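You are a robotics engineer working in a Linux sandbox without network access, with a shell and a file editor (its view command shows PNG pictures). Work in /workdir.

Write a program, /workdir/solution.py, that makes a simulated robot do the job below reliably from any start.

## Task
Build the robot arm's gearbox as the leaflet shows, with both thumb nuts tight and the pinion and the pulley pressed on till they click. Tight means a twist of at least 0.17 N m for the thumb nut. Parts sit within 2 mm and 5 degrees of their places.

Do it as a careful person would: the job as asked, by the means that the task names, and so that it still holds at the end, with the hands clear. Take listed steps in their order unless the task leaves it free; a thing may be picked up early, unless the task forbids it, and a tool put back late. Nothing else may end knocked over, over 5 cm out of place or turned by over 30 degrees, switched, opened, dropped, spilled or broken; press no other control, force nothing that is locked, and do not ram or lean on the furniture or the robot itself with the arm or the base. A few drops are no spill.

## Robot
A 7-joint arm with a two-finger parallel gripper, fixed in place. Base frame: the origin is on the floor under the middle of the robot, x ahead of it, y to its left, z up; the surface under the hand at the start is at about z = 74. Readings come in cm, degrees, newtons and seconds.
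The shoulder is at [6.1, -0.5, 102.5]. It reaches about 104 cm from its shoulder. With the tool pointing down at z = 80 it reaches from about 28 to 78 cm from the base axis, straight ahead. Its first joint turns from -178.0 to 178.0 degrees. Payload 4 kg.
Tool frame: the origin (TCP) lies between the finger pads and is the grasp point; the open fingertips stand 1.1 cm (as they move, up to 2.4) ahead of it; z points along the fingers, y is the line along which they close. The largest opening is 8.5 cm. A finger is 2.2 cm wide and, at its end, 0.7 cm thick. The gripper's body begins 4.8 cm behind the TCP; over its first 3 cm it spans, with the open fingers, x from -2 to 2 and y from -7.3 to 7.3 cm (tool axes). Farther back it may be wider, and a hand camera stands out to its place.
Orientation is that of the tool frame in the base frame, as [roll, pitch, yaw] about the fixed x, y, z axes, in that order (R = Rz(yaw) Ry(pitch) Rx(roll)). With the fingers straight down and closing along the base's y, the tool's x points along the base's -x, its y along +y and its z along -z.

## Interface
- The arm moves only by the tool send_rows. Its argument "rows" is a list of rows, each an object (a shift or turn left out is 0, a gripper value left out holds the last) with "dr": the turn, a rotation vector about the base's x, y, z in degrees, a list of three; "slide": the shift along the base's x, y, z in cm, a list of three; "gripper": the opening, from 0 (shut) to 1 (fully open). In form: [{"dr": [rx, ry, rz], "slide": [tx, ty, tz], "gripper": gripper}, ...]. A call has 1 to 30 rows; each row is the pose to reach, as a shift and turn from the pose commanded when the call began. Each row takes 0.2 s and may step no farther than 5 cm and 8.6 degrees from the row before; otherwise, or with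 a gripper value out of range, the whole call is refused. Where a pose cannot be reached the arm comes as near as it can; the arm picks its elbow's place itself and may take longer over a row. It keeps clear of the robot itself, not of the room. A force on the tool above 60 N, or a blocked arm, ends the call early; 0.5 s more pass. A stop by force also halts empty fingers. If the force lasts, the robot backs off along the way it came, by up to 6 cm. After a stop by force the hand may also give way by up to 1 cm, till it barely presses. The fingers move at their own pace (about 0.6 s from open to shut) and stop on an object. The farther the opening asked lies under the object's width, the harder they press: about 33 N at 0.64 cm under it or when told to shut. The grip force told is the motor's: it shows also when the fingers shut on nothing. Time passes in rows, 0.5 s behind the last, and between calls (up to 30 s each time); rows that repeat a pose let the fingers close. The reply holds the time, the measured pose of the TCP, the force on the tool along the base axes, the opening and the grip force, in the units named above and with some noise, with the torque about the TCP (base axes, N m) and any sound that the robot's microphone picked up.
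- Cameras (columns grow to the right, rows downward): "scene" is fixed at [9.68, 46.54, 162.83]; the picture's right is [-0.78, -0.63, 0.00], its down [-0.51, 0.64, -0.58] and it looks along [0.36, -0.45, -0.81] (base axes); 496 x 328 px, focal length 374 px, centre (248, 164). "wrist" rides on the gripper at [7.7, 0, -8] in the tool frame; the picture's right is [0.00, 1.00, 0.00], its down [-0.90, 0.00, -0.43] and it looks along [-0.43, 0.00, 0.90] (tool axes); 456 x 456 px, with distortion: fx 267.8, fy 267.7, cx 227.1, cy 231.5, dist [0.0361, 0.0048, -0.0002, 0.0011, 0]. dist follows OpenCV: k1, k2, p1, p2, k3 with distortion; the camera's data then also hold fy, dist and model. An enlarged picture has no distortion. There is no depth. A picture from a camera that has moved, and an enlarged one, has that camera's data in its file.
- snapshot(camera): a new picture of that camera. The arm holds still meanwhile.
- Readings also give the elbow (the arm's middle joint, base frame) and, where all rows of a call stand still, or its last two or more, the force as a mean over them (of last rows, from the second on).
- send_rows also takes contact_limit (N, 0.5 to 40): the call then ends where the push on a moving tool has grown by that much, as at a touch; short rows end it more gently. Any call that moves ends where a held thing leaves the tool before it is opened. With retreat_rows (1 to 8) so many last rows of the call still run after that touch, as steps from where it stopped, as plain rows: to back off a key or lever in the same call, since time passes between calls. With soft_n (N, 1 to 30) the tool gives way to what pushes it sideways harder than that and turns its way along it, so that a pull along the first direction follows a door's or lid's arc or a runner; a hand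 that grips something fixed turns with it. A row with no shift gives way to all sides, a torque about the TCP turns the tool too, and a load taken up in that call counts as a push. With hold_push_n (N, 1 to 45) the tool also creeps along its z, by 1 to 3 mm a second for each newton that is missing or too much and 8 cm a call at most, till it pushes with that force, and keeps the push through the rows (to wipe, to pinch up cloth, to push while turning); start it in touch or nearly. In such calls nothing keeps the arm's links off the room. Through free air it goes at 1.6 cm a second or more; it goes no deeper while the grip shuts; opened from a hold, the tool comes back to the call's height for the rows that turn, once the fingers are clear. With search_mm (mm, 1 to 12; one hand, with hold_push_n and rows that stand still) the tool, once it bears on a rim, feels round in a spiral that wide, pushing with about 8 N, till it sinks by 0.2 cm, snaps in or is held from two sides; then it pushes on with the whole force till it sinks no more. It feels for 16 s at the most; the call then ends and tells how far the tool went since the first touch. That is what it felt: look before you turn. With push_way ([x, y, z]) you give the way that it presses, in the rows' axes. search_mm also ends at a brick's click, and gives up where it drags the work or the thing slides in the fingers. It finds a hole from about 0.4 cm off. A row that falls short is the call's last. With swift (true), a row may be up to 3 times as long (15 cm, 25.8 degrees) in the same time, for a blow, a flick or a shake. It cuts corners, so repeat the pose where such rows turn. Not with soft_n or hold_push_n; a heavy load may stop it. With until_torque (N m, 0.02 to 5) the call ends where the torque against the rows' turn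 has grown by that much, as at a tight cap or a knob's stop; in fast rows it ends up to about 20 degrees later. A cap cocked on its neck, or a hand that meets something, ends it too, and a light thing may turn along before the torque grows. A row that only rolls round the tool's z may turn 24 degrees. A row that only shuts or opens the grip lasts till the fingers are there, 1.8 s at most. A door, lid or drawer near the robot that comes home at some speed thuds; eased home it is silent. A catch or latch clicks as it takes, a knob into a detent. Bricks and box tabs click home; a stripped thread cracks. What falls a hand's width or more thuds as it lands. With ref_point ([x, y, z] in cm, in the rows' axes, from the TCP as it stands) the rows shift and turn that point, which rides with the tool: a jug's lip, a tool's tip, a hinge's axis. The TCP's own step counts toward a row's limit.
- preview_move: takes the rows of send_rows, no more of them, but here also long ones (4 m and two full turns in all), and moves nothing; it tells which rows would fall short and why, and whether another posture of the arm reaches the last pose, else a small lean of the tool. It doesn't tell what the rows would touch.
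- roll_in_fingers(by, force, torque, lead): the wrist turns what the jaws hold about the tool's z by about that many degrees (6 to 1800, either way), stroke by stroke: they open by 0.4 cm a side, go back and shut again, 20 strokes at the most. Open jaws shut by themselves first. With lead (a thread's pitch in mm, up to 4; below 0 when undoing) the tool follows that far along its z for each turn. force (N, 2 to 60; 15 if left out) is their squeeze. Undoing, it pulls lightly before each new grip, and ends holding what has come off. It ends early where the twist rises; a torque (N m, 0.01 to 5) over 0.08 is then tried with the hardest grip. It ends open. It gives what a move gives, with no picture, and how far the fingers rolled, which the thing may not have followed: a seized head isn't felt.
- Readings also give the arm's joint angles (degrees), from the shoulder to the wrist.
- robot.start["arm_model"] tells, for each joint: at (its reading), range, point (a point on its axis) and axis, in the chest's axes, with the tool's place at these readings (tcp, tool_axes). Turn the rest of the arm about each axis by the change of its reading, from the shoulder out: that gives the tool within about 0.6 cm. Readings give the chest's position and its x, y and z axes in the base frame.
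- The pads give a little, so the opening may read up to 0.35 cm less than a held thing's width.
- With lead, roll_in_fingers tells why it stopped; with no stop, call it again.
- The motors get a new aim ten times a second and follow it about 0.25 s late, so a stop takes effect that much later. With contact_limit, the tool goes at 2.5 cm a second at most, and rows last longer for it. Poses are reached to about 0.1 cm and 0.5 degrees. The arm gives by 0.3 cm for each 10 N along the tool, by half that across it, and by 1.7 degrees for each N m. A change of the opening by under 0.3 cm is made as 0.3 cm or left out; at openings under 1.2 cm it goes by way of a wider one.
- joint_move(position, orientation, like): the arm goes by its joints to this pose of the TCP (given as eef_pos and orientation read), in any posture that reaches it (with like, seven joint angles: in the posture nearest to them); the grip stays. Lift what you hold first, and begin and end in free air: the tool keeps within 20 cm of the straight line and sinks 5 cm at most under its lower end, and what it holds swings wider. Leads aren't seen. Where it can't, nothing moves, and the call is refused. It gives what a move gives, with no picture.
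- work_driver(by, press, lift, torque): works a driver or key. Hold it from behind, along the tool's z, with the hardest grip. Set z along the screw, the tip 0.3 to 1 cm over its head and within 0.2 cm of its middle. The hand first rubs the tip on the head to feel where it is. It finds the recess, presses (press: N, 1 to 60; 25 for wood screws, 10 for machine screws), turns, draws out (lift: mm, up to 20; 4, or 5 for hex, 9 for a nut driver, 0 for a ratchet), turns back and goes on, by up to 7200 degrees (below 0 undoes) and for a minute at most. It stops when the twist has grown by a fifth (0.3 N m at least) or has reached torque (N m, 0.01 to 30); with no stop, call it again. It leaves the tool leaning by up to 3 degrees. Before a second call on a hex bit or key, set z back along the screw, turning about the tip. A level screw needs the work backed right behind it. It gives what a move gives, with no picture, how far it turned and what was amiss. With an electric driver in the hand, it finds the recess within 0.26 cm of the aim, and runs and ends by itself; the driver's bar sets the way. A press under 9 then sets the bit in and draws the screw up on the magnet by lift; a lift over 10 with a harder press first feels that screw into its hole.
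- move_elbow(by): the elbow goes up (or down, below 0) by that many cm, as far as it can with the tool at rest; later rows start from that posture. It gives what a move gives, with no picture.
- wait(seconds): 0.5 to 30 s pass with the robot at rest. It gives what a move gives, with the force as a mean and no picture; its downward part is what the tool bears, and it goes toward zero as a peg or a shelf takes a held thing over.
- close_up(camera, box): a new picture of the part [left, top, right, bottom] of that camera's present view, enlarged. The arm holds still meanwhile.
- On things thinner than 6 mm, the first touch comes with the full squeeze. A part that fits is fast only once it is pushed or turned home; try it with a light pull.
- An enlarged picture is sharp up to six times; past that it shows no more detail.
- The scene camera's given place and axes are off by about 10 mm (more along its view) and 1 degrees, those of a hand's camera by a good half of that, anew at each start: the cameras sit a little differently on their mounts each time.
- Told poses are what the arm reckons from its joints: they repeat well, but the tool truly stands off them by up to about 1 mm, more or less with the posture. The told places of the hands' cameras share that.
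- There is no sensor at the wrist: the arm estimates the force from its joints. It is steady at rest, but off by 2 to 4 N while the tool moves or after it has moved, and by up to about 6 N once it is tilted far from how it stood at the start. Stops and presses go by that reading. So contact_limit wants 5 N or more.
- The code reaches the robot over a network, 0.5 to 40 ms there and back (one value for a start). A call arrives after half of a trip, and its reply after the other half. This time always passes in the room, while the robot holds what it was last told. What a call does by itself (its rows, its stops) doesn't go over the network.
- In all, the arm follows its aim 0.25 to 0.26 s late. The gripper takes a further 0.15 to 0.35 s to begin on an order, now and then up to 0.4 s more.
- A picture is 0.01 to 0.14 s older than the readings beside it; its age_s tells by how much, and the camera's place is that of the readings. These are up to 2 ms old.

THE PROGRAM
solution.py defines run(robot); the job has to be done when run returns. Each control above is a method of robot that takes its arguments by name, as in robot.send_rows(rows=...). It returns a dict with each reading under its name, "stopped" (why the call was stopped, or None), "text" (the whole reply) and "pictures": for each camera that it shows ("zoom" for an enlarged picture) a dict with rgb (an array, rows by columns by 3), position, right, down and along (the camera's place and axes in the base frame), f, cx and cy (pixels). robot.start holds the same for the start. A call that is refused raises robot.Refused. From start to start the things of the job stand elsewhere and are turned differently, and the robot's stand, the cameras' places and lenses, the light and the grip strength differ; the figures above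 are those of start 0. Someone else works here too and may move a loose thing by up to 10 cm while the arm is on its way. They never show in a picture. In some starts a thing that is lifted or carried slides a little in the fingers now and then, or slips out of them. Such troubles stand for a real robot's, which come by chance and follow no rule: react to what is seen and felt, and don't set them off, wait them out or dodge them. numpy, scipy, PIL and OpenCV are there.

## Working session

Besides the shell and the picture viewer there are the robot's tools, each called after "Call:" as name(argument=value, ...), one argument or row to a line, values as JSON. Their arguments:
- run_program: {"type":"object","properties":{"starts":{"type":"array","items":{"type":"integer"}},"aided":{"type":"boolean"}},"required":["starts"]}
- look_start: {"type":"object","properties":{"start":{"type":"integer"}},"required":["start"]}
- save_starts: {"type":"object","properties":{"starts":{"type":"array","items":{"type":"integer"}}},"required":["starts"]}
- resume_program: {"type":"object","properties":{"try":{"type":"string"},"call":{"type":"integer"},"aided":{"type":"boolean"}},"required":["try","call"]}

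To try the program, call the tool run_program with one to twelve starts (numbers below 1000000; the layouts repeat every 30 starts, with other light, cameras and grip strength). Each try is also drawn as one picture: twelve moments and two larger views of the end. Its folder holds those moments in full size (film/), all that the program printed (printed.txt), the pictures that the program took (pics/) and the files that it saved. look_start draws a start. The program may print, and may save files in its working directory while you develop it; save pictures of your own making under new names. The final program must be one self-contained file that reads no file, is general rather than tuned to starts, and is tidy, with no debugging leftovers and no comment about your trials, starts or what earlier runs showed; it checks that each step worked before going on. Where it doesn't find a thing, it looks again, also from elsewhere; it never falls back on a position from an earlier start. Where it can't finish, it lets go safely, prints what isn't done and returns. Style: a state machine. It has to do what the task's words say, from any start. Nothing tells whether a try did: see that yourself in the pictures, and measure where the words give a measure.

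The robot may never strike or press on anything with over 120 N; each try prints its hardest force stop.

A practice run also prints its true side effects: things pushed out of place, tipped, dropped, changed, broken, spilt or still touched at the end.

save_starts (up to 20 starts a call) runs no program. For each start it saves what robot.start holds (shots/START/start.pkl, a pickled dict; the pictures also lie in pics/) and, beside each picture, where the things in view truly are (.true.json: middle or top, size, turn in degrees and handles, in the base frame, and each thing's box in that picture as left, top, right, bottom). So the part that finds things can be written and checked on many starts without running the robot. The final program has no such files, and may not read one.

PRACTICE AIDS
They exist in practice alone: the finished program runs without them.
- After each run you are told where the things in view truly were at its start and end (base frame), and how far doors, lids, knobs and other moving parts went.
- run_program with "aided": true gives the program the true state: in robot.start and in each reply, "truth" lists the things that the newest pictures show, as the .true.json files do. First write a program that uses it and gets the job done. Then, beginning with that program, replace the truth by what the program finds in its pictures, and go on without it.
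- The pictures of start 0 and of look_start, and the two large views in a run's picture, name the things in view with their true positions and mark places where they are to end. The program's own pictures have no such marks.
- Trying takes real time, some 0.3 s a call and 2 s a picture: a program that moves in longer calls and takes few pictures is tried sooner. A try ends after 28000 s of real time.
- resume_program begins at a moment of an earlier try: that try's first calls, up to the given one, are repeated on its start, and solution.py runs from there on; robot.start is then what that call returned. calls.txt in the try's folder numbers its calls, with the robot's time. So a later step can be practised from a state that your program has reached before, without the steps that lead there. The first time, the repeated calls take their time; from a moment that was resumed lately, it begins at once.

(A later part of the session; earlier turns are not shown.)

```bash
cd /workdir/dev; cat p2_shapes.py
```

```text
# ---------------------------------------------------------------- shapes

class Shape:
    """A body in its own axes (z up from its foot): its solid, and the edges a picture shows."""

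    SPACING = 0.09
    SKIN = 0.03
    MARCH = np.r_[0.1, 0.2, 0.32, 0.46, np.arange(0.62, 20.0, 0.25)]

    def __init__(self):
        self.drums, self.slabs, self.bores, self.lines = [], [], [], []
        self.last_eye, self.last_edges = np.full(3, np.inf), None

    def line(self, start, end, weight=1.0, spacing=SPACING):
        span = np.subtract(end, start, dtype=float)
        count = max(2, round(np.linalg.norm(span) / spacing))
        points = start + span * ((np.arange(count) + 0.5) / count)[:, None]
        return np.column_stack([points, np.tile(unit(span), (count, 1)), np.full(count, weight)])

    def ring(self, radius, z, x=0.0, weight=1.0):
        angle = np.linspace(0, 2 * np.pi, max(24, round(2 * np.pi * radius / self.SPACING)), endpoint=False)
        c, s, one = np.cos(angle), np.sin(angle), np.ones_like(angle)
        self.lines.append(np.column_stack([x + radius * c, radius * s, z * one, -s, c, 0 * one, weight * one]))
        return self

    def drum(self, radius, low, high, x=0.0, bevels=(0.0, 0.0)):
        """An upright cylinder, with the bevels of its lower and upper rim."""
        self.drums.append((x, radius, low, high, bevels, True))
        for z, bevel, inward in ((low, bevels[0], 1), (high, bevels[1], -1)):
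            self.ring(radius - bevel, z, x)
            if bevel:
                self.ring(radius, z + inward * bevel, x, 0.6)
        return self

    def bore(self, radius, low, high, x=0.0, bevel=0.0):
        self.bores.append((x, radius, low, high, bevel))
        for z, inward in ((low, 1), (high, -1)):
            self.ring(radius, z + inward * bevel, x)
            if bevel:
                self.ring(radius + bevel, z, x, 0.4)
        return self

    def gear(self, teeth, root, tip, low, high):
        self.drums.append((0.0, (root + tip) / 2 - 0.1, low, high, (0.0, 0.0), False))
        for k in range(teeth):
            spin = turn([0, 0, 360 * k / teeth])
            for z, inward in ((low, 1), (high, -1)):
                for side in (-1, 1):
                    flank = [root, side * 0.12, z + inward * 0.04], [tip, side * 0.03, z + inward * 0.04]
                    self.lines.append(self.line(spin @ flank[0], spin @ flank[1], 0.7))
                gap = turn([0, 0, 180 / teeth]) @ spin
                self.lines.append(self.line(gap @ [root, -0.08, z], gap @ [root, 0.08, z], 0.7))
        return self

    def slab(self, low, high):
        """A box between two corners."""
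        self.slabs.append((np.array(low, float), np.array(high, float)))
        corners = [(low[0], low[1]), (high[0], low[1]), (high[0], high[1]), (low[0], high[1])]
        for z in (low[2], high[2]):
            for k in range(4):
                self.lines.append(self.line((*corners[k - 1], z), (*corners[k], z), 1.0, 0.2))
        return self

    def contains(self, points):
        x, y, z = np.moveaxis(points, -1, 0)
        inside = np.zeros(x.shape, bool)
        for at, radius, low, high, bevels, _ in self.drums:
            room = radius - np.maximum(np.maximum(bevels[0] - (z - low), bevels[1] - (high - z)), 0)
            inside |= (np.hypot(x - at, y) < room - self.SKIN) & (z > low + self.SKIN) & (z < high - self.SKIN)
        for low, high in self.slabs:
            inside |= ((points > low + self.SKIN) & (points < high - self.SKIN)).all(-1)
        for at, radius, low, high, bevel in self.bores:
            room = radius + np.maximum(bevel - np.minimum(z - low, high - z), 0)
            inside &= ~((np.hypot(x - at, y) < room + self.SKIN) & (z > low - self.SKIN) & (z < high + self.SKIN))
        return inside

    @cached_property
    def ball(self):
        """The middle and the radius of a ball that holds the shape."""
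        points = np.vstack(list(self.hulls()) or [np.zeros(3)])
        middle = (points.min(0) + points.max(0)) / 2
        return middle, np.linalg.norm(points - middle, axis=1).max() + 0.05

    @cached_property
    def boxes(self):
        """The low and the high corners of a box round each convex piece."""
        return np.array([(points.min(0), points.max(0)) for points in self.hulls()]).transpose(1, 0, 2)

    def hides(self, points, eye):
        rays, (middle, radius) = unit(eye - points), self.ball
        nearest = ((middle - points) * rays).sum(1)
        hidden = np.linalg.norm(points + nearest[:, None] * rays - middle, axis=1) < radius
        steps = np.maximum(nearest[hidden] - radius, 0)[:, None] + self.MARCH[self.MARCH < 2 * radius]
        hidden[hidden] = self.contains(points[hidden, None] + steps[..., None] * rays[hidden, None]).any(1)
        return hidden

    def edges(self, eye):
        """Rows of point, tangent and weight for the edges that can be seen from eye."""
        if np.linalg.norm(eye - self.last_eye) > 0.25:
            self.last_eye, self.last_edges = eye, self.trace(eye)
        return self.last_edges

    def trace(self, eye):
        lines = list(self.lines)
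        for x, radius, low, high, bevels, smooth in self.drums:
            if smooth and high - low > 0.5 and apart(eye, (x, 0)) > 0.12 * abs(eye[2]) + radius:
                way = bearing_of(eye - [x, 0, 0])
                spread = math.degrees(math.acos(radius / apart(eye, (x, 0))))
                spacing = self.SPACING / (apart(eye, (x, 0)) / np.linalg.norm(eye - [x, 0, high]))
                for side in (-1, 1):
                    foot = [x, 0, 0] + radius * heading(way + side * spread)
                    lines.append(self.line(at_height(foot, low + bevels[0]),
                                           at_height(foot, high - bevels[1]), 1.0, spacing))
        lines = np.vstack(lines)
        return lines[~self.hides(lines[:, :3], eye)]

    @cached_property
    def cloud(self):
        """Points all over the outside."""
        points = []
        for x, radius, low, high, _, smooth in self.drums:
            rim = np.array([heading(a) for a in range(0, 360, 15 if radius > 1.2 else 45)])
            points += [[x, 0, z] + (radius if smooth else radius + 0.3) * share * rim
                       for z in np.linspace(low, high, math.ceil(high - low) + 1) for share in (0.5, 1.0)]
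        for low, high in self.slabs:
            grid = np.meshgrid(*[np.linspace(a, b, math.ceil((b - a) / 0.7) + 1) for a, b in zip(low, high)])
            points.append(np.column_stack([axis.ravel() for axis in grid]))
        return np.vstack(points)

    def hulls(self):
        """The corner points of each convex piece."""
        rim = np.array([heading(a) for a in range(0, 360, 20)])
        for x, radius, low, high, _, smooth in self.drums:
            yield np.vstack([[x, 0, z] + (radius if smooth else radius + 0.3) * rim for z in (low, high)])
        for low, high in self.slabs:
            yield np.array([[x, y, z] for x in (low[0], high[0]) for y in (low[1], high[1])
                            for z in (low[2], high[2])])


class Assembly(Shape):
    """Several things as one shape."""

    def __init__(self, members):
        super().__init__()
        self.members = list(members)

    def hides(self, points, eye):
        return np.any([thing.shape.hides(thing.local(points), thing.local(eye)) for thing in self.members], 0)

    def trace(self, eye):
        return np.vstack([np.column_stack(thing.edges(eye, [other for other in self.members if other is not thing]))
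                          for thing in self.members])

    def hulls(self):
        return [points for thing in self.members for points in thing.hulls()]

    @cached_property
    def cloud(self):
        return np.vstack([thing.world(thing.shape.cloud) for thing in self.members])


@dataclass(eq=False)
class Thing:
    """A shape at a place."""
    kind: str
    position: np.ndarray
    axes: np.ndarray = field(default_factory=lambda: np.eye(3))
    score: float = 0.0
    shape: Shape = None

    def __post_init__(self):
        self.position = np.array(self.position, float)
        self.shape = self.shape or SHAPES[self.kind]

    def world(self, points):
        return np.asarray(points, float) @ self.axes.T + self.position

    def local(self, points):
        return (np.asarray(points, float) - self.position) @ self.axes

    def moved(self, shift=(0, 0, 0), twist=(0, 0, 0), pivot=None):
        spin = turn(twist)
        pivot = self.position if pivot is None else pivot
        return Thing(self.kind, pivot + spin @ (self.position - pivot) + shift, spin @ self.axes,
                     self.score, self.shape)

    def foot_down(self):
        """The same thing; if its ends are alike, with the lower one called its foot."""
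        flip = self.kind in SYMMETRIC and self.tilt > 90
        return self.moved(twist=180 * flip * self.axes[:, 0], pivot=self.middle)

    def relative_to(self, other):
        return Thing(self.kind, other.local(self.position), other.axes.T @ self.axes, self.score, self.shape)

    def carried_by(self, other):
        """The inverse of relative_to."""
        return Thing(self.kind, other.world(self.position), other.axes @ self.axes, self.score, self.shape)

    def edges(self, eye, screens=()):
        """Points, tangents and weights of the edges seen from eye, past the screening things."""
        lines = self.shape.edges(self.local(eye))
        points = self.world(lines[:, :3])
        seen = np.ones(len(points), bool)
        for screen in screens:
            seen &= ~screen.shape.hides(screen.local(points), screen.local(eye))
        return points[seen], lines[seen, 3:6] @ self.axes.T, lines[seen, 6]

    def hulls(self):
        return [self.world(points) for points in self.shape.hulls()]

    def pieces(self):
        if isinstance(self.shape, Assembly):
            return [member.carried_by(self) for member in self.shape.members]
        return [self]

    @property
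    def yaw(self):
        return bearing_of(self.axes[:, 0])

    @property
    def tilt(self):
        return math.degrees(math.acos(np.clip(self.axes[2, 2], -1, 1)))

    @property
    def floor(self):
        """The height of its lowest point."""
        return min(points[:, 2].min() for points in self.hulls())

    @property
    def top(self):
        return max(points[:, 2].max() for points in self.hulls())

    @property
    def toppled(self):
        return self.tilt > (35 if self.kind == "bridge" else 8)

    @property
    def upturned(self):
        """Whether it is the bridge with the bearing's pocket underneath."""
        return self.shape is UPTURNED_BRIDGE

    @property
    def middle(self):
        return self.world(self.shape.ball[0])


# Places along the frame, and heights over its foot.
MOTOR, AXLES, STUDS = -5.6, (-2.2, 1.2, 4.6), (-9.2, 9.2)
PLATE, BOSS, MOTOR_TOP, STUD_TOP = 6.2, 6.3, 7.6, 12.1
AXLE_FOOT, AXLE_TOP = 5.0, 10.8
RACK_SLOTS, RACK_FLOOR = (-4.4, 0.0, 4.4), 0.4


def frame_shape():
    shape = Shape().slab((-10.4, -3.2, 5.2), (10.4, 3.2, PLATE))
    shape.slabs.append((np.array([-10.8, -4.0, 0.0]), np.array([10.8, 4.0, 0.4])))
    shape.ring(0.85, PLATE + 0.05, MOTOR).drum(0.25, BOSS, MOTOR_TOP, MOTOR, (0, 0.07))
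    for x in AXLES:
        shape.ring(0.85, BOSS, x, 0.5).ring(0.5, BOSS, x, 0.7).ring(0.41, PLATE, x, 2.0)
    for x in STUDS:
        shape.drum(0.3, PLATE, STUD_TOP, x, (0, 0.1))
    return shape


def bridge_shape(upturned=False):
    shape = Shape().slab((-10.4, -2.4, 0), (10.4, 2.4, 1.0))
    for x in AXLES[:2]:
        shape.bore(0.43, 0, 1.0, x, 0.09)
    for x in STUDS:
        shape.bore(0.34, 0, 1.0, x, 0.09)
    if upturned:
        shape.bores.append((AXLES[2], 1.77, -0.2, 0.5, 0.0))
        return shape.bore(1.09, 0.5, 1.0, AXLES[2])
    shape.bores.append((AXLES[2], 1.77, 0.5, 1.2, 0.0))
    shape.bore(1.09, 0, 0.5, AXLES[2])
    shape.lines += POCKET_RIM.lines
    return shape


def rack_shape():
    shape = Shape().slab((-6.2, -1.5, 0.3), (6.2, 1.5, 1.8)).slab((-6.2, -2.1, 0), (6.2, 2.1, 0.3))
    for x in RACK_SLOTS:
        shape.bore(0.44, RACK_FLOOR, 1.8, x)
    return shape


def bearing_shape():
    shape = Shape().drum(1.75, 0, 1.0, bevels=(0.06, 0.06)).bore(0.85, 0, 1.0, bevel=0.065)
    for z in (0.0, 1.0):
        shape.ring(1.49, z, weight=2.0).ring(1.11, z, weight=2.0)
    return shape


def pulley_shape():
    shape = Shape().drum(1.7, 0, 0.15).drum(1.7, 1.27, 1.4)
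    shape.drums.append((0.0, 1.48, 0.1, 1.3, (0.0, 0.0), True))
    return shape.ring(0.66, 0.0)


POCKET_RIM = Shape().ring(1.77, 0.9, AXLES[2]).ring(1.87, 1.0, AXLES[2], 0.6)
UPTURNED_BRIDGE = bridge_shape(upturned=True)
SHAPES = {
    "frame": frame_shape(),
    "bridge": bridge_shape(),
    "hole": Shape().ring(0.41, -0.1).ring(0.5, 0.0, weight=0.5).ring(0.85, 0.0, weight=0.3),
    "shaft": Shape().drum(0.25, BOSS - MOTOR_TOP, 0, bevels=(0, 0.07)),
    "stud": Shape().drum(0.3, -1.2, 0, bevels=(0, 0.1)),
    "rack": rack_shape(),
    "leaflet": Shape().slab((-22, -0.2, 0), (22, 0.4, 31)),
    "pinion": Shape().gear(10, 0.76, 1.16, 0, 1.4).bore(0.25, 0, 1.4, bevel=0.09),
    "axle": Shape().drum(0.4, 0, 5.8, bevels=(0.12, 0.12)).ring(0.28, 0, weight=2.0).ring(0.28, 5.8, weight=2.0),
    "double gear": Shape().gear(24, 2.16, 2.55, 0, 1.0).gear(10, 0.76, 1.16, 0.9, 2.3).bore(0.42, 0, 2.3, bevel=0.08),
    "output gear": Shape().gear(24, 2.16, 2.55, 0, 1.0).drum(0.82, 1.0, 2.7, bevels=(0, 0.07))
                          .drum(0.64, 2.7, 4.0, bevels=(0, 0.12)).ring(0.42, 0.0),
    "short spacer": Shape().drum(0.7, 0, 1.2).bore(0.42, 0, 1.2, bevel=0.08),
    "long spacer": Shape().drum(0.7, 0, 2.4).bore(0.42, 0, 2.4, bevel=0.08),
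    "pillar": Shape().drum(0.85, 0, 3.7).bore(0.335, 0, 3.7, bevel=0.1),
    "thumb nut": Shape().drum(1.08, 0.5, 1.4).drum(0.65, 0, 0.5).bore(0.32, 0, 1.4).ring(0.32, 1.4),
    "bearing": bearing_shape(),
    "pulley": pulley_shape(),
}
HEIGHTS = {kind: shape.cloud[:, 2].max() for kind, shape in SHAPES.items() if kind != "hole"}
RADII = {kind: np.hypot(*SHAPES[kind].cloud[:, :2].T).max() for kind in HEIGHTS}
RESTS = {kind: (0, 90) for kind in HEIGHTS} | {
    "double gear": (0, 90, 137, 180), "output gear": (0, 90, 123), "thumb nut": (0, 49, 90, 180),
    "pulley": (0, 90, 180), "bridge": (0,)}
SYMMETRIC = ("pinion", "axle", "short spacer", "long spacer", "pillar", "bearing")
TOOTH_PITCH = {"pinion": 36.0, "double gear": 15.0, "output gear": 15.0}


def tool_at(position, axes):
    return Thing("tool", position, axes, shape=Shape())


def finger_shape(opening):
    shape, tip = Shape(), tip_reach(opening)
    for side in (-1, 1):
        ys = sorted([side * (opening / 2 - 0.04), side * (opening / 2 + 1.4)])
        shape.slab((-1.25, ys[0], tip - 5.0), (1.25, ys[1], tip + 0.12))
    return shape


@lru_cache(64)
def hand_body(opening):
    """Boxes round the fingers, their links, the body, the cameras and the wrist, in tool axes."""
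    shape, tip, half = Shape(), tip_reach(opening), opening / 2
    knuckle = 6.0 + 0.16 * opening
    for wide, inner, outer, back, front in (
            (1.1, half, half + 0.75, tip - 3.8, tip),
            (0.9, half + 0.75, half + 1.45, tip - 3.8, tip - 0.5),
            (1.4, half, half + 2.6, tip - 5.6, tip - 3.7),
            (2.0, max(half - 1, 1.0), (half + 2.6 + knuckle) / 2, -4.8, tip - 5.6),
            (2.0, 0.0, knuckle, -9.0, -4.8)):
        shape.slab((-wide, inner, back), (wide, outer, front)).slab((-wide, -outer, back), (wide, -inner, front))
    shape.slab((3.5, -2.4, -12.0), (11.0, 2.4, -6.6)).slab((-6.0, -2.0, -13.0), (-3.0, 2.0, -8.3))
    shape.slab((-4.2, -4.4, -33.0), (4.2, 4.4, -7.8)).slab((3.5, -4.6, -17.0), (8.6, 4.6, -12.8))
    return Thing("hand", np.zeros(3), shape=shape)
```

```bash
cd /workdir/dev; cat p3_vision.py p4_eyes.py
```

```text
# ---------------------------------------------------------------- pictures

class View:
    """A picture and its camera. mount holds the camera's shift and turn against its told place."""

    def __init__(self, picture, mount):
        self.rgb = np.ascontiguousarray(picture["rgb"], np.uint8)
        self.size = np.array(self.rgb.shape[1::-1])
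        self.focal = np.array([picture["f"], picture.get("fy", picture["f"])], float)
        self.centre = np.array([picture["cx"], picture["cy"]], float)
        self.dist = np.array(picture.get("dist", np.zeros(5)), float)
        self.told_eye = np.array(picture["position"], float)
        self.told_axes = Rotation.from_matrix(
            np.column_stack([picture["right"], picture["down"], picture["along"]])).as_matrix()
        self.tone = cv2.GaussianBlur(np.log(self.rgb.astype(np.float32) + 20), (0, 0), 0.8)
        self.blind = np.zeros(self.rgb.shape[:2], bool)
        self.grains = {}
        self.remount(mount)

    def remount(self, mount):
        self.eye = self.told_eye + self.told_axes @ mount[:3]
        self.axes = self.told_axes @ turn(mount[3:])

    def shrunk(self, factor):
        """The same view with fewer pixels."""
        view = copy.copy(self)
        view.size = np.round(self.size / factor).astype(int)
        view.rgb, view.tone = (cv2.resize(image, tuple(view.size), interpolation=cv2.INTER_AREA)
                               for image in (self.rgb, self.tone))
        share = view.size / self.size
        view.focal, view.centre, view.grains = self.focal * share, (self.centre + 0.5) * share - 0.5, {}
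        return view

    def bend(self, flat):
        x, y = flat[..., 0], flat[..., 1]
        k1, k2, p1, p2, k3 = self.dist
        r2 = np.minimum(x * x + y * y, 3.0)
        gain = 1 + r2 * (k1 + r2 * (k2 + r2 * k3))
        return np.stack([x * gain + 2 * p1 * x * y + p2 * (r2 + 2 * x * x),
                         y * gain + p1 * (r2 + 2 * y * y) + 2 * p2 * x * y], -1)

    def project(self, points):
        local = (np.asarray(points, float) - self.eye) @ self.axes
        flat = local[..., :2] / np.maximum(local[..., 2:], 0.5)
        return (self.bend(flat) if self.dist.any() else flat) * self.focal + self.centre

    def rays(self, pixels):
        flat = seen = (np.asarray(pixels, float) - self.centre) / self.focal
        for _ in range(6 if self.dist.any() else 0):
            flat = flat + seen - self.bend(flat)
        return unit(np.concatenate([flat, np.ones_like(flat[..., :1])], -1) @ self.axes.T)

    def meet(self, pixels, point, normal=UP):
        """Where the pixels' rays meet a plane."""
        rays = self.rays(pixels)
        return self.eye + rays * (((point - self.eye) @ normal) / (rays @ normal))[..., None]

    def shows(self, pixels, border=2):
        return ((pixels >= border) & (pixels < self.size - 1 - border)).all(-1)

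    def clear(self, pixels, things=()):
        """Which pixels show the table's surroundings, and none of the things."""
        blind = self.blind | self.cover(things, 2) if things else self.blind
        column, row = np.moveaxis(np.clip(pixels, 0, self.size - 1).astype(int), -1, 0)
        return self.shows(pixels, 4) & ~blind[row, column]

    def scale(self, point):
        """Pixels per cm at a point."""
        return self.focal[0] / max((point - self.eye) @ self.axes[:, 2], 1.0)

    def sample(self, image, pixels):
        return cv2.remap(image, pixels.astype(np.float32), None, cv2.INTER_LINEAR,
                         borderMode=cv2.BORDER_REPLICATE)

    def outline(self, points, tangents):
        """The pixels of edge points and the edges' directions there."""
        pixels = self.project(points)
        return pixels, unit(self.project(points + 1e-3 * tangents) - pixels + 1e-12)

    def cover(self, things, margin=0):
        """A mask of what the things cover, widened by some pixels."""
        mask = np.zeros(self.rgb.shape[:2], np.uint8)
        for thing in things:
            for points in thing.hulls():
                pixels = np.clip(self.project(points), -4000, 4000).round().astype(np.int32)
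                cv2.fillConvexPoly(mask, cv2.convexHull(pixels), 1)
        return cv2.dilate(mask, disc(margin)) > 0

    def grain(self, shrink):
        if shrink not in self.grains:
            small = cv2.resize(self.tone, None, fx=1 / shrink, fy=1 / shrink, interpolation=cv2.INTER_AREA)
            self.grains[shrink] = edge_grain(small)
        return self.grains[shrink]


def disc(radius):
    size = 2 * int(round(radius)) + 1
    return cv2.getStructuringElement(cv2.MORPH_ELLIPSE, (size, size))


def edge_grain(tone, clear=...):
    """Each pixel's edge direction as a doubled angle, as long as the edge is clear."""
    gx, gy = cv2.Scharr(tone, cv2.CV_32F, 1, 0) / 32, cv2.Scharr(tone, cv2.CV_32F, 0, 1) / 32
    power = (gx * gx + gy * gy).sum(2)
    floor = max(6 * float(np.median(np.append(power[clear], 0))), 4e-4)
    grain = np.dstack([(gy * gy - gx * gx).sum(2), -2 * (gx * gy).sum(2)]) / (power + floor)[..., None]
    return cv2.GaussianBlur(grain, (0, 0), 0.7)


def stencil(pixels, ways, weights):
    """Edges drawn in the manner of edge_grain, and the drawing's top left pixel."""
    corner = np.floor(pixels.min(0)).astype(int)
    cells = np.round(pixels - corner).astype(int)
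    drawing = np.zeros((*(cells.max(0)[::-1] + 1), 2), np.float32)
    doubled = np.column_stack([ways[:, 0] ** 2 - ways[:, 1] ** 2, 2 * ways[:, 0] * ways[:, 1]])
    np.add.at(drawing, (cells[:, 1], cells[:, 0]), doubled * (weights / weights.sum())[:, None])
    return drawing, corner


def match(view, guesses, reach, screens=(), normal=UP):
    """Slides each guess in a plane by up to reach; gives the one whose edges fit the picture best."""
    scale = view.scale(guesses[0].middle)
    shrink, best = max(1, round(scale / 30)), None
    grain, room = view.grain(shrink), max(1, round(reach * scale / shrink))
    for guess in guesses:
        points, tangents, weights = guess.edges(view.eye, screens)
        pixels, ways = view.outline(points, tangents)
        near = view.shows(pixels, -room * shrink)
        if near.sum() < 12:
            continue
        drawing, corner = stencil((pixels[near] + 0.5) / shrink - 0.5, ways[near], weights[near])
        size = tuple(int(n) + 2 * room for n in drawing.shape[1::-1])
        window = cv2.warpAffine(grain, np.float32([[1, 0, room - corner[0]], [0, 1, room - corner[1]]]),
                                size, flags=cv2.INTER_NEAREST)
        _, score, _, spot = cv2.minMaxLoc(cv2.matchTemplate(window, drawing, cv2.TM_CCORR))
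        if best is None or score > best.score:
            anchor = points[near].mean(0)
            pixel = view.project(anchor) + (np.array(spot) - room) * shrink
            best = guess.moved(view.meet(pixel, anchor, normal) - anchor)
            best.score = score
    return best or guesses[0].moved()


def find_edges(view, points, tangents, reach):
    """Looks across each edge for the picture's edge: its pixel, the normal and how clear it is."""
    pixels, ways = view.outline(points, tangents)
    normals = ways[:, ::-1] * [1, -1]
    steps = np.arange(-math.ceil(2 * reach) - 2, math.ceil(2 * reach) + 3) / 2
    across = pixels[:, None] + steps[:, None] * normals[:, None]
    strips = [view.sample(view.tone, across + k * ways[:, None]) for k in (-1.2, 0.0, 1.2)]
    profile = sum(strips) / 3
    slope = np.linalg.norm(profile[:, 2:] - profile[:, :-2], axis=2)
    askew = np.linalg.norm(strips[2] - strips[0], axis=2)[:, 1:-1] / 2.4
    steps = steps[1:-1]
    peaks = (slope[:, 1:-1] >= slope[:, :-2]) & (slope[:, 1:-1] > slope[:, 2:])
    merit = peaks * np.sqrt(slope[:, 1:-1]) * np.exp(-0.5 * (steps[1:-1] / reach) ** 2)
    rows, k = np.arange(len(pixels)), merit.argmax(1) + 1
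    before, top, after = slope[rows, k - 1], slope[rows, k], slope[rows, k + 1]
    offset = steps[k] + np.clip(0.25 * (before - after) / np.minimum(before - 2 * top + after, -1e-9), -0.3, 0.3)
    clear = top ** 2 / (top ** 2 + 6 * askew[rows, k] ** 2 + 0.02 ** 2)
    return pixels + offset[:, None] * normals, normals, clear * peaks.any(1) * view.shows(pixels, 3)


def refine(views, thing, slack, basis=np.eye(3), screens=(), prior=None):
    """Fits a thing to the edges in the views.

    slack tells how far it may plausibly lie from the prior: three shifts and three turns,
    along and about the columns of basis. Zero holds that freedom still.
    """
    slack, prior = np.maximum(np.array(slack, float), 1e-4), prior or thing
    for reach in (0.07, 0.05, 0.035, 0.03):
        pivot = thing.middle
        off = np.r_[(pivot - prior.middle) @ basis, turn_vector(thing.axes @ prior.axes.T) @ basis]
        rows, gaps, trust, total, agreed = [], [], [], 1e-9, 0.0
        for view in views:
            points, tangents, weights = thing.edges(view.eye, screens)
            if not len(points):
                continue
            scale = view.scale(pivot)
            found, normals, clear = find_edges(view, points, tangents, max(reach * scale, 1.5))
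            pixels = view.project(points)
            motions = list(basis.T) + [np.radians(np.cross(axis, points - pivot)) for axis in basis.T]
            unit_gap = max(0.01 * scale, 0.5)
            rows.append(np.column_stack([((view.project(points + 1e-3 * motion) - pixels) * normals).sum(1)
                                         for motion in motions]) * 1e3 / unit_gap)
            gaps.append(((found - pixels) * normals).sum(1) / unit_gap)
            trust.append(weights * clear / 6)
            total += (weights * view.shows(pixels, 3)).sum()
            agreed += (weights * clear * np.exp(-0.5 * (gaps[-1] / 1.6) ** 2)).sum()
        if not rows:
            return thing.moved()
        rows, gaps, trust, step = np.vstack(rows), np.hstack(gaps), np.hstack(trust), np.zeros(6)
        for width in (3.0, 2.0, 1.3, 1.3):
            weight = trust / (1 + ((gaps - rows @ step) / width) ** 2)
            step = np.linalg.solve((rows.T * weight) @ rows + np.diag(slack ** -2),
                                   (rows.T * weight) @ gaps - off * slack ** -2)
        thing = thing.moved(basis @ step[:3], basis @ step[3:], pivot)
        thing.score = agreed / total
    return thing


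ON_TABLE = (1.0, 1.0, 0.03, 0, 0, 10.0)


def spins(thing):
    """The thing, turned through one tooth if it has teeth."""
    pitch = TOOTH_PITCH.get(thing.kind)
    if not pitch:
        return [thing]
    return [thing.moved(twist=thing.axes[:, 2] * angle) for angle in np.arange(0, pitch, pitch / 5)]


def phase_small_teeth(view, thing, screens=()):
    """Turns a double gear by whole large teeth till its small teeth fit too."""
    if thing.kind != "double gear":
        return thing
    return match(view, [thing.moved(twist=thing.axes[:, 2] * 15 * k) for k in range(12)], 0.02, screens)


def faced(view, thing, screens=()):
    """Takes a bridge for upturned if the view does not show its pocket's rim."""
    if thing.kind != "bridge":
        return thing
    rim = refine([view], replace(thing, shape=POCKET_RIM), (0.05, 0.05, 0, 0, 0, 0), screens=screens)
    note("rim", rim.score, thing.score)  # DBG
    return replace(thing, shape=SHAPES["bridge"] if rim.score > 0.22 else UPTURNED_BRIDGE)


def locate(view, guess, reach, screens=()):
    """The pose of a thing that rests at the guess's height, within reach of it."""
    thing = match(view, spins(guess), reach, screens)
    thing = match(view, spins(thing), 0.15, screens)
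    thing = faced(view, refine([view], thing, ON_TABLE, screens=screens), screens)
    return refine([view], phase_small_teeth(view, thing, screens), ON_TABLE, screens=screens)


def find_frame(views):
    """Finds the frame by its row of three dark holes, and tells its ends apart by its outline."""
    best = None
    for view in views:
        light = view.tone.mean(2)
        dark = cv2.morphologyEx(light, cv2.MORPH_BLACKHAT, disc(5))
        peaks = (dark == cv2.dilate(dark, disc(4))) & (dark > 0.25)
        pixels = np.argwhere(peaks)[np.argsort(-dark[peaks])[:150], ::-1].astype(float)
        pixels = pixels[view.rays(pixels)[:, 2] < -0.5] if len(pixels) else pixels
        if len(pixels) < 3:
            continue
        spots = view.meet(pixels, (TABLE + PLATE) * UP)
        for i, j in np.argwhere(np.abs(np.linalg.norm(spots[:, None] - spots, axis=2) - 6.8) < 0.6):
            middle = (spots[i] + spots[j]) / 2
            if np.linalg.norm(spots - middle, axis=1).min() > 0.25:
                continue
            yaw, stretch = bearing_of(spots[j] - spots[i]), 6.8 / apart(spots[i], spots[j])
            beside = view.project([middle + a * heading(yaw) + b * heading(yaw + 90)
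                                   for a in (-3.4, -1.7, 0, 1.7, 3.4) for b in (-1.8, 1.8)])
            if np.ptp(view.sample(light, beside[None])) > 0.6:
                continue
            middle = view.eye + (middle - view.eye) * (1 + stretch) / 2
            guess = Thing("frame", middle - AXLES[1] * heading(yaw) - PLATE * UP, turn([0, 0, yaw]))
            guess = match(view, [guess.moved(twist=UP * a, pivot=middle) for a in (-2, -1, 0, 1, 2)], 0.2)
            for _ in range(3):
                guess = refine([view], guess, (1, 1, 1, 0, 0, 3))
            if best is None or guess.score > best.score:
                best = guess
    return best


def hole_pixels(view, frame, reach):
    """The pixels of the three axle holes' middles, or None."""
    holes = Shape()
    for x in AXLES:
        holes.ring(0.41, PLATE, x).ring(0.5, BOSS, x, 0.3).ring(0.85, BOSS, x, 0.2)
    middle = frame.world([AXLES[1], 0, PLATE])
    row = Thing("frame", frame.position, frame.axes, shape=holes)
    row = match(view, [row.moved((middle - view.eye) * grow, UP * angle, middle)
                       for grow in np.arange(-0.09, 0.091, 0.015) for angle in np.arange(-3, 3.1, 1.0)], reach)
    pixels = []
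    for x in AXLES:
        hole = match(view, [Thing("hole", row.world([x, 0, BOSS]))], 0.12)
        hole = refine([view], hole, (1, 1, 0.1, 0, 0, 0))
        pixels.append(view.project(hole.world([0, 0, PLATE - BOSS])))
        if hole.score < 0.3 or not view.shows(pixels[-1], 0.45 * view.scale(hole.position)):
            return None
    return np.array(pixels)


def solve_mount(sightings, frame, mount):
    """The camera mount and the frame pose that explain the holes in all views, and each view's misfit."""
    holes = np.array([[x, 0, PLATE] for x in AXLES])

    def posed(values):
        return Thing("frame", values[6:9], turn([0, 0, values[9]]))

    def misfit(values):
        gaps = [values[:3] / 40, values[3:6] / 40, [(values[8] - TABLE) * 0.4]]
        for view, pixels in sightings:
            view.remount(values[:6])
            points = posed(values).world(holes)
            gap = (view.project(points) - pixels) / view.scale(points[1])
            gaps += [gap.mean(0), 3 * (gap - gap.mean(0)).ravel()]
        return np.concatenate(gaps)

    fit = least_squares(misfit, np.r_[mount, frame.position, frame.yaw], loss="soft_l1", f_scale=0.04)
    return fit.x[:6], posed(fit.x), np.abs(misfit(fit.x)[7:]).reshape(len(sightings), -1).max(1)


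class Eyes:
    """The wrist camera."""

    def __init__(self, robot, arm):
        self.robot, self.arm = robot, arm
        self.mount = np.zeros(6)
        self.lens = View(robot.start["pictures"]["wrist"], self.mount)
        self.place = (self.lens.told_eye - arm.position) @ arm.axes
        self.tilt = arm.axes.T @ self.lens.told_axes

    def expect(self, position, axes):
        """The camera as it would stand at a pose of the tool."""
        view = copy.copy(self.lens)
        view.told_eye, view.told_axes = position + axes @ self.place, axes @ self.tilt
        view.remount(self.mount)
        return view

    def hand(self, view, opening):
        """The fingers, where they stood for a picture."""
        axes = view.told_axes @ self.tilt.T
        return Thing("fingers", view.told_eye - axes @ self.place, axes, shape=finger_shape(opening))

    def snapshot(self):
        """A whole picture, blind from the fingertips down."""
        view = View(self.robot.snapshot(camera="wrist")["pictures"]["wrist"], self.mount)
        tips = self.hand(view, self.arm.width).world([1.5, 0, tip_reach(self.arm.width)])
        view.blind[round(view.project(tips)[1]):] = True
        return view

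    def zoom(self, point, span):
        """An enlarged picture, span wide at the point."""
        view = self.expect(self.arm.position, self.arm.axes)
        half = np.clip(view.scale(point) * span / 2, view.size.min() / 12, view.size.min() / 2 - 1)
        middle = np.clip(view.project(point), half, view.size - 1 - half)
        reply = self.robot.close_up(camera="wrist", box=np.r_[middle - half, middle + half].tolist())
        return View(reply["pictures"]["zoom"], self.mount)

    def calibrate(self, frame, room):
        """Learns how the camera sits from the frame's holes, seen from all round; gives the frame."""
        sightings, frame = [], frame.moved([0, 0, TABLE - frame.position[2]])
        for way, height, lean, back, aside in (
                (0, 22, 0, 0, 0), (-20, 15, 0, 2, 11), (20, 15, 0, 2, -11), (135, 10, 0, 2, 0),
                (70, 28, 0, -4, 0), (0, 13, 15, 2, 0), (-30, 13, -18, 2, 0), (-60, 10, 0, 2, 0),
                (-135, 14, 0, 1, 0)):
            holes = frame.world([AXLES[1], 0, PLATE])
            yaw = azimuth(holes) + way
            place = holes + height * UP - back * heading(yaw) + aside * heading(yaw + 90)
            route = room.route(self.arm.station, (place, yaw, lean), FULL_OPENING)
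            if not route or not self.arm.swing(route, FULL_OPENING):
                continue
            view = self.zoom(holes, 13.0)
            pixels = hole_pixels(view, frame, 2.5)
            if pixels is not None:
                sightings.append((view, pixels))
        while len(sightings) >= 5:
            mount, fitted, misfits = solve_mount(sightings, frame, self.mount)
            note("mount", mount, fitted.position, fitted.yaw, misfits)  # DBG
            if misfits.max() < 0.15:
                self.mount = mount
                return fitted
            del sightings[misfits.argmax()]
        return None
```

```bash
cd /workdir/dev; cat p5_room.py
```

```text
# ---------------------------------------------------------------- room to move

CARRY_HEIGHT = TABLE + 14.0
JAW_ROOM, TIGHT_JAW_ROOM = 1.4, 0.6
FULL_COVER, EDGE_COVER = 0.6, 0.35
OFF_TABLE = 0.15
LEANS = (-37, -30, -22, -15, -8, 0, 8, 16, 24, 32, 40, 47, 53)
# The least lean at which the upturned bridge is taken to be turned over, and the lean at which it is laid down.
TAKING_LEAN, LAYING_LEAN = 36, -34
# The hand's lean in a drag, and which edge of the fingertips lies on the part.
DRAGS = ((0, 0), (0, 1), (0, -1), (12, -1), (-12, 1), (24, -1), (-24, 1), (36, -1), (46, -1), (10, 0.6), (20, 0.3))

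# How high the fingertips stand over a standing part's foot, and its width between them.
GRIPS = {
    "pinion": (0.3, 2.27), "axle": (2.8, 0.8), "double gear": (1.25, 2.27), "output gear": (1.3, 1.64),
    "short spacer": (0.3, 1.4), "long spacer": (0.9, 1.4), "pillar": (1.7, 1.7), "bridge": (0.25, 4.8),
    "thumb nut": (0.45, 2.14), "bearing": (0.5, 3.47), "pulley": (0.25, 3.36),
}
# The stretch of a toppled part that is gripped, its width there, and the tilt from which it drops onto its foot.
WAISTS = {
    "pinion": (0, 1.4, 2.25, 35), "axle": (1.5, 4.3, 0.8, 2), "double gear": (0, 1.0, 5.03, 55),
    "output gear": (0, 1.0, 5.03, 50), "short spacer": (0, 1.2, 1.4, 28), "long spacer": (0, 2.4, 1.4, 15),
    "pillar": (0.5, 3.2, 1.7, 12), "bridge": (0, 1.0, 4.8, 30), "thumb nut": (0.5, 1.4, 2.14, 20),
    "bearing": (0, 1.0, 3.47, 50), "pulley": (0, 1.4, 3.36, 42),
}


class Grasp(NamedTuple):
    cost: float
    station: tuple
    width: float
    opening: float


def upright_lean(load):
    """The lean of the hand at which the part in it stands upright."""
    return math.degrees(math.atan2(load.axes[0, 2], -load.axes[2, 2]))


def laying(kind, axis):
    """The lean at which to set down a part held with this axis, and a cost of over 2 if it will not stand.

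    A part that cannot be brought upright in one go is laid on its side.
    """
    leans, basin = np.arange(LEANS[0], LEANS[-1] + 0.1, 0.5), WAISTS[kind][3]
    cosines = axis[0] * np.sin(np.radians(leans)) - axis[2] * np.cos(np.radians(leans))
    tilts = np.degrees(np.arccos(np.clip(np.abs(cosines) if kind in SYMMETRIC else cosines, -1, 1)))
    costs = np.where(tilts <= basin, 0.6 * tilts / basin, 2 + np.minimum(np.abs(tilts - 90) / 20, 1.5))
    costs += np.abs(leans) / 150
    return leans[costs.argmin()], costs.min()


def tips_over_floor(tips, points, lean):
    """How high the fingertips' lower corners stand over the lowest of the points, all in tool axes."""
    up = hand_axes(0, lean)[2]
    return tips @ up - 1.1 * abs(up[0]) - (points @ up).min()


def finger_places(part, marks, axes, leans):
    """Where fingertips cover the marks and keep off the table at the first lean and, if they can, at the last.

    Gives the fullest hold and one with either edge of the fingers, each as cost and place.
    """
    middle, points = marks.mean(0), np.vstack(part.hulls()) @ axes
    shifts = np.mgrid[-2:2.01:0.05, 0:1, -0.5:1.5:0.05].reshape(3, -1).T
    depths = shifts[:, None] - (marks - middle) @ axes
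    share = np.clip(np.minimum(1.1 - np.abs(depths[..., 0]), depths[..., 2]) / 0.3, 0, 1).mean(1)
    cover = share * 2 * np.linalg.norm(marks[0] - middle)
    first, last = (np.maximum(OFF_TABLE - tips_over_floor(middle @ axes + shifts, points, lean), 0) for lean in leans)
    merit = share - 20 * first - 0.9 * last - 0.05 * np.linalg.norm(shifts, axis=1)
    outward = shifts @ axes.T @ np.cross(axes[:, 1], UP)
    for side, wanted in ((0, FULL_COVER), (1, EDGE_COVER), (-1, EDGE_COVER)):
        best = np.argmax(merit + 5 * np.minimum(cover, wanted) + 1.5 * side * outward)
        if cover[best] > 0.07:
            yield 0.5 * abs(side) + last[best] - min(cover[best], 0.8), middle + axes @ shifts[best]


def standing_holds(part):
    """Ways (cost, fingertips' place, yaw, lean, width) to hold a part that stands.

    Leaning fingers would barely cover a flat part at its usual grip, so they take it at its foot.
    """
    tips, width = GRIPS[part.kind]
    pitch = {"bridge": 180, "pinion": 36, "double gear": 36}.get(part.kind, 10)
    for lean, yaw in itertools.product((0, 8, 16, 22, 28, 34, 40, 46, -8, -16, -22),
                                       part.yaw + np.arange(0, 360, pitch)):
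        side, height = math.copysign(1, lean), OFF_TABLE if lean and part.kind in ("bearing", "bridge") else tips
        corner = part.world([0, 0, height]) - side * heading(yaw) * max(1.1 - abs(lean) / 35, 0.45)
        cost = -lean / 40 if part.upturned and lean > TAKING_LEAN else abs(lean) / 50 + 0.5 * bool(lean)
        yield cost, corner + hand_axes(yaw, lean)[:, 0] * side * 1.1, yaw, lean, width


def reaching_over(station, bridge, width):
    """Stations that lead the open fingers over the upturned bridge, which stands on its end, to its other face."""
    position, yaw, lean = station
    axes, top = hand_axes(yaw, LAYING_LEAN + 90), bridge.top + 4
    hold = bridge.world([0, 0, HEIGHTS["bridge"] - OFF_TABLE]) + 0.3 * UP - axes @ [1.1, 0, tip_reach(width)]
    return [(at_height(position, top), yaw, lean), (at_height(hold, top), yaw, LAYING_LEAN + 90),
            (hold, yaw, LAYING_LEAN + 90)]


def toppled_holds(part):
    """The same for a toppled part: across its axis to right it, or by its ends to lay it elsewhere."""
    low, high, width, _ = WAISTS[part.kind]
    axis, height = part.axes[:, 2], HEIGHTS[part.kind]
    marks = part.world(np.outer(np.linspace(low, high, 16), UP))
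    holds = [(bearing_of(axis) + way, marks, width) for way in range(0, 360, 180 if part.tilt < 176 else 20)]
    if abs(part.tilt - 90) < 12 and "gear" not in part.kind:
        marks = part.world([height / 2 * UP + 0.35 * width * heading(angle) for angle in range(0, 360, 30)])
        holds += [(bearing_of(axis) + way, marks, height) for way in (90, -90)]
    for (yaw, marks, width), lean in itertools.product(holds, LEANS):
        axes = hand_axes(yaw, lean)
        last_lean, cost = laying(part.kind, axis @ axes)
        for extra, tips in finger_places(part, marks, axes, (lean, last_lean)):
            yield cost + extra + abs(lean) / 150, tips, yaw, lean, width


class Room:
    """What is known to stand on the table, and ways for the hand that keep clear of it."""

    def __init__(self):
        self.things = []

    def having(self, *kinds):
        return [thing for thing in self.things if thing.kind in kinds]

    def forget(self, *things):
        self.things = [thing for thing in self.things if thing not in things]

    def obstacles(self, without=()):
        """Rows of point and the berth that it is given. The leaflet gets one above its foot."""
        clouds = [(thing.world(thing.shape.cloud), float(thing.kind == "leaflet"))
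                  for thing in self.things if thing not in without]
        return np.vstack([np.zeros((0, 4))] + [
            np.column_stack([points, np.clip((points[:, 2] - TABLE - 3) / 4, 0, berth)]) for points, berth in clouds])

    @staticmethod
    def clearance(obstacles, bodies, position, axes):
        """How near some bodies, given in tool axes, come to the obstacles, up to 3 cm."""
        points, nearest = (obstacles[:, :3] - position) @ axes, 3.0
        for body in bodies:
            local, (low, high) = body.local(points), body.shape.boxes
            near = ((local > low.min(0) - 4) & (local < high.max(0) + 4)).all(1)
            if near.any():
                local = local[near, None]
                gaps = np.linalg.norm(np.maximum(np.maximum(low - local, local - high), 0), axis=2).min(1)
                nearest = min(nearest, (gaps - obstacles[near, 3]).min())
        return nearest

    def passable(self, obstacles, bodies, stations, margin):
        """Whether the arm can take the bodies along the stations, that far from the obstacles."""
        return all(posture(*pose, leeway=1) is not None and self.clearance(obstacles, bodies, *pose) > margin
                   for a, b in zip(stations, stations[1:]) for pose in arc(a, b, 1.0))

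    def route(self, start, end, opening, load=None):
        """Stations that lead up, over everything and down to the end, or None. load is in tool axes."""
        end = (end[0], azimuth(end[0]) + wrap(end[1] - azimuth(end[0])), end[2])
        if posture(end[0], hand_axes(*end[1:])) is None:
            return None
        bodies, obstacles = [hand_body(opening)] + [load] * (load is not None), self.obstacles()
        corners = np.vstack([points for body in bodies for points in body.hulls()])
        level = CARRY_HEIGHT - min((corners @ hand_axes(0, lean)[2]).min() for lean in (start[2], end[2]))
        gaps = [self.clearance(obstacles, bodies, point, hand_axes(yaw, lean)) for point, yaw, lean in (start, end)]
        margin = min(0.5, min(gaps) - 0.15)
        if gaps[1] < 0.05:
            return None

        def free(*stations):
            return self.passable(obstacles, bodies, stations, margin)

        def exits(station, detours):
            point, yaw, lean = station
            over = within_reach(at_height(point, max(point[2], level)), yaw, lean)
            ways = [[over]]
            for rise, out, aside in detours:
                place = SHOULDER + min(apart(point, SHOULDER), out) * heading(azimuth(point) + aside)
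                inside = within_reach(at_height(place, max(point[2], level + rise)), yaw + aside, lean)
                ways += [[over, inside], [inside]]
            return [way for way in ways if free(station, *way)]

        if apart(start[0], end[0]) < 8 and free(start, end):
            return [end]
        for detours in ([], [(0, 58, 0), (0, 50, 0)], list(itertools.product((0, 10), (70, 54, 42), (0, 12, -12)))):
            for out, back in itertools.product(exits(start, detours), exits(end, detours)):
                if free(out[-1], back[-1]):
                    return [*out, *back[::-1], end]
        return None

    def grasps(self, part, suits=lambda yaw: True):
        """The ways in which the fingers can close on a part, the best first."""
        obstacles, found = self.obstacles([part]), []
        for cost, tips, yaw, lean, width in toppled_holds(part) if part.toppled else standing_holds(part):
            axes = hand_axes(yaw, lean)
            position = tips - axes[:, 2] * tip_reach(width)
            if posture(position, axes) is None or posture(position + 3.5 * UP, axes) is None:
                continue
            cost += abs(wrap(yaw - azimuth(part.position))) / 300 + 1.5 * (not suits(yaw))
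            for opening in (width + JAW_ROOM, width + TIGHT_JAW_ROOM):
                gap = min(self.clearance(obstacles, [hand_body(opening)], position + rise * UP, axes)
                          for rise in (0, 1.5, 3))
                if gap > 0.1:
                    found.append(Grasp(cost - min(gap, 0.8 if part.toppled else 1.5), (position, yaw, lean),
                                       width, opening))
                    break
                cost += 0.5
        return sorted(found, key=lambda grasp: grasp.cost)[:12]

    def shoves(self, part):
        """Ways (station, shift) to drag a part by its top to where it can be gripped, the best first."""
        obstacles, top, stations, found = self.obstacles([part]), at_height(part.middle, part.top), [], []

        def free(position, yaw, lean):
            return all(posture(place, hand_axes(yaw, lean)) is not None
                       and self.clearance(obstacles, [hand_body(0)], place, hand_axes(yaw, lean)) > 0.25
                       for place in (position, position + 2.5 * UP))

        for lean, edge in DRAGS:
            for yaw in azimuth(top) + np.array(sorted(range(-150, 151, 10), key=abs)):
                stations.append((top - hand_axes(yaw, lean) @ [1.1 * edge, 0, tip_reach(0)], yaw, lean))
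        stations = [station for station in stations if free(*station)]
        for distance, way in itertools.product((2.5, 4.5, 7.0), range(0, 360, 30)):
            path = np.outer(np.linspace(0, distance, 6), heading(way))
            gaps = [self.clearance(obstacles, [part], shift, np.eye(3)) for shift in path]
            if gaps[1] < min(gaps[0], 0.3) or min(gaps[2:]) < 0.3:
                continue
            station = next(((position, yaw, lean) for position, yaw, lean in stations
                            if all(free(position + shift, yaw, lean) for shift in path[::-2])), None)
            grasps = station and self.grasps(part.moved(path[-1]))
            if grasps:
                rolling = np.linalg.norm(np.cross(part.axes[:, 2], heading(way))) * part.toppled
                found.append((grasps[0].cost + distance / 6 + rolling - gaps[-1] / 6, station, path[-1]))
        return [entry[1:] for entry in sorted(found, key=lambda entry: entry[0])]

    def free_stands(self, load, width, near):
        """Stations at which the held part is set down on a free place, the best first."""
        lean, cost = laying(load.kind, load.axes[:, 2])
        obstacles, points, found = self.obstacles(), np.vstack(load.hulls()), []
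        height = max(OFF_TABLE - tips_over_floor(tip_reach(width) * UP, points, lean), 0)
        length, lying = load.axes[:, 0 if load.kind == "bridge" else 2], cost > 2 or load.kind == "bridge"
        bodies = hand_body(width + JAW_ROOM), load
        for around, out in itertools.product(range(-44, 61, 4), range(34, 66, 3)):
            place = at_height(SHOULDER + out * heading(around), TABLE + height)
            free = np.hypot(*(obstacles[:, :2] - place[:2]).T).min() - min(RADII[load.kind], 2.5)
            for way in (0, 40, -40, 90, -90, 120, -120) if place[0] > 35 and free > 1.5 else ():
                axes = hand_axes(around + way, lean)
                position = place - at_height(axes @ load.middle, (points @ axes[2]).min())
                if posture(position, axes) is None or posture(position + 6 * UP, axes) is None:
                    continue
                gaps = [self.clearance(obstacles, [body], position, axes) for body in bodies]
                awkward = lying * (4 * abs(axes @ length @ heading(around)) + abs(out - 55) / 3)
                if min(gaps) > 1.0:
                    found.append((apart(place, near) / 20 + abs(way) / 400 + awkward - gaps[1]
                                  - min(free, 9.0 if cost > 2 else 5.0), (position, around + way, lean)))
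        return [station for _, station in sorted(found, key=lambda entry: entry[0])[:12]]


    def turning_places(self, load, width, near):
        """Stations at which there is room to stand the held bridge on its end and reach over it, the best first."""
        obstacles, lean, places = self.obstacles(), upright_lean(load), []
        for around, out, way in itertools.product(range(-28, 49, 4), range(40, 62, 3), (60, 75, 90, -60, -75, -90)):
            place = at_height(SHOULDER + out * heading(around), TABLE + RADII["bridge"])
            along, across = np.abs((obstacles[:, :3] - place) @ turn(UP * (around + way)))[:, :2].T
            lane = along[across < 7].min(initial=22)
            if lane > 14:
                places.append((apart(place, near) / 5 + abs(out - 50) / 4 - lane, place, around + way))
        for _, place, yaw in sorted(places, key=lambda entry: entry[0]):
            axes = hand_axes(yaw, lean - 90)
            hand = tool_at(place - axes @ load.middle, axes)
            level, upright = ((hand.position + 1.5 * UP, yaw, angle) for angle in (lean, lean - 90))
            way = reaching_over(upright, load.carried_by(hand), width)
            stations = [level, upright, *way, (way[-1][0] + 1.5 * UP, yaw, LAYING_LEAN)]
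            if (all(posture(point, hand_axes(*angles)) is not None for point, *angles in stations)
                    and self.passable(obstacles, [hand_body(width + JAW_ROOM)], stations, 2.0)):
                yield level
```

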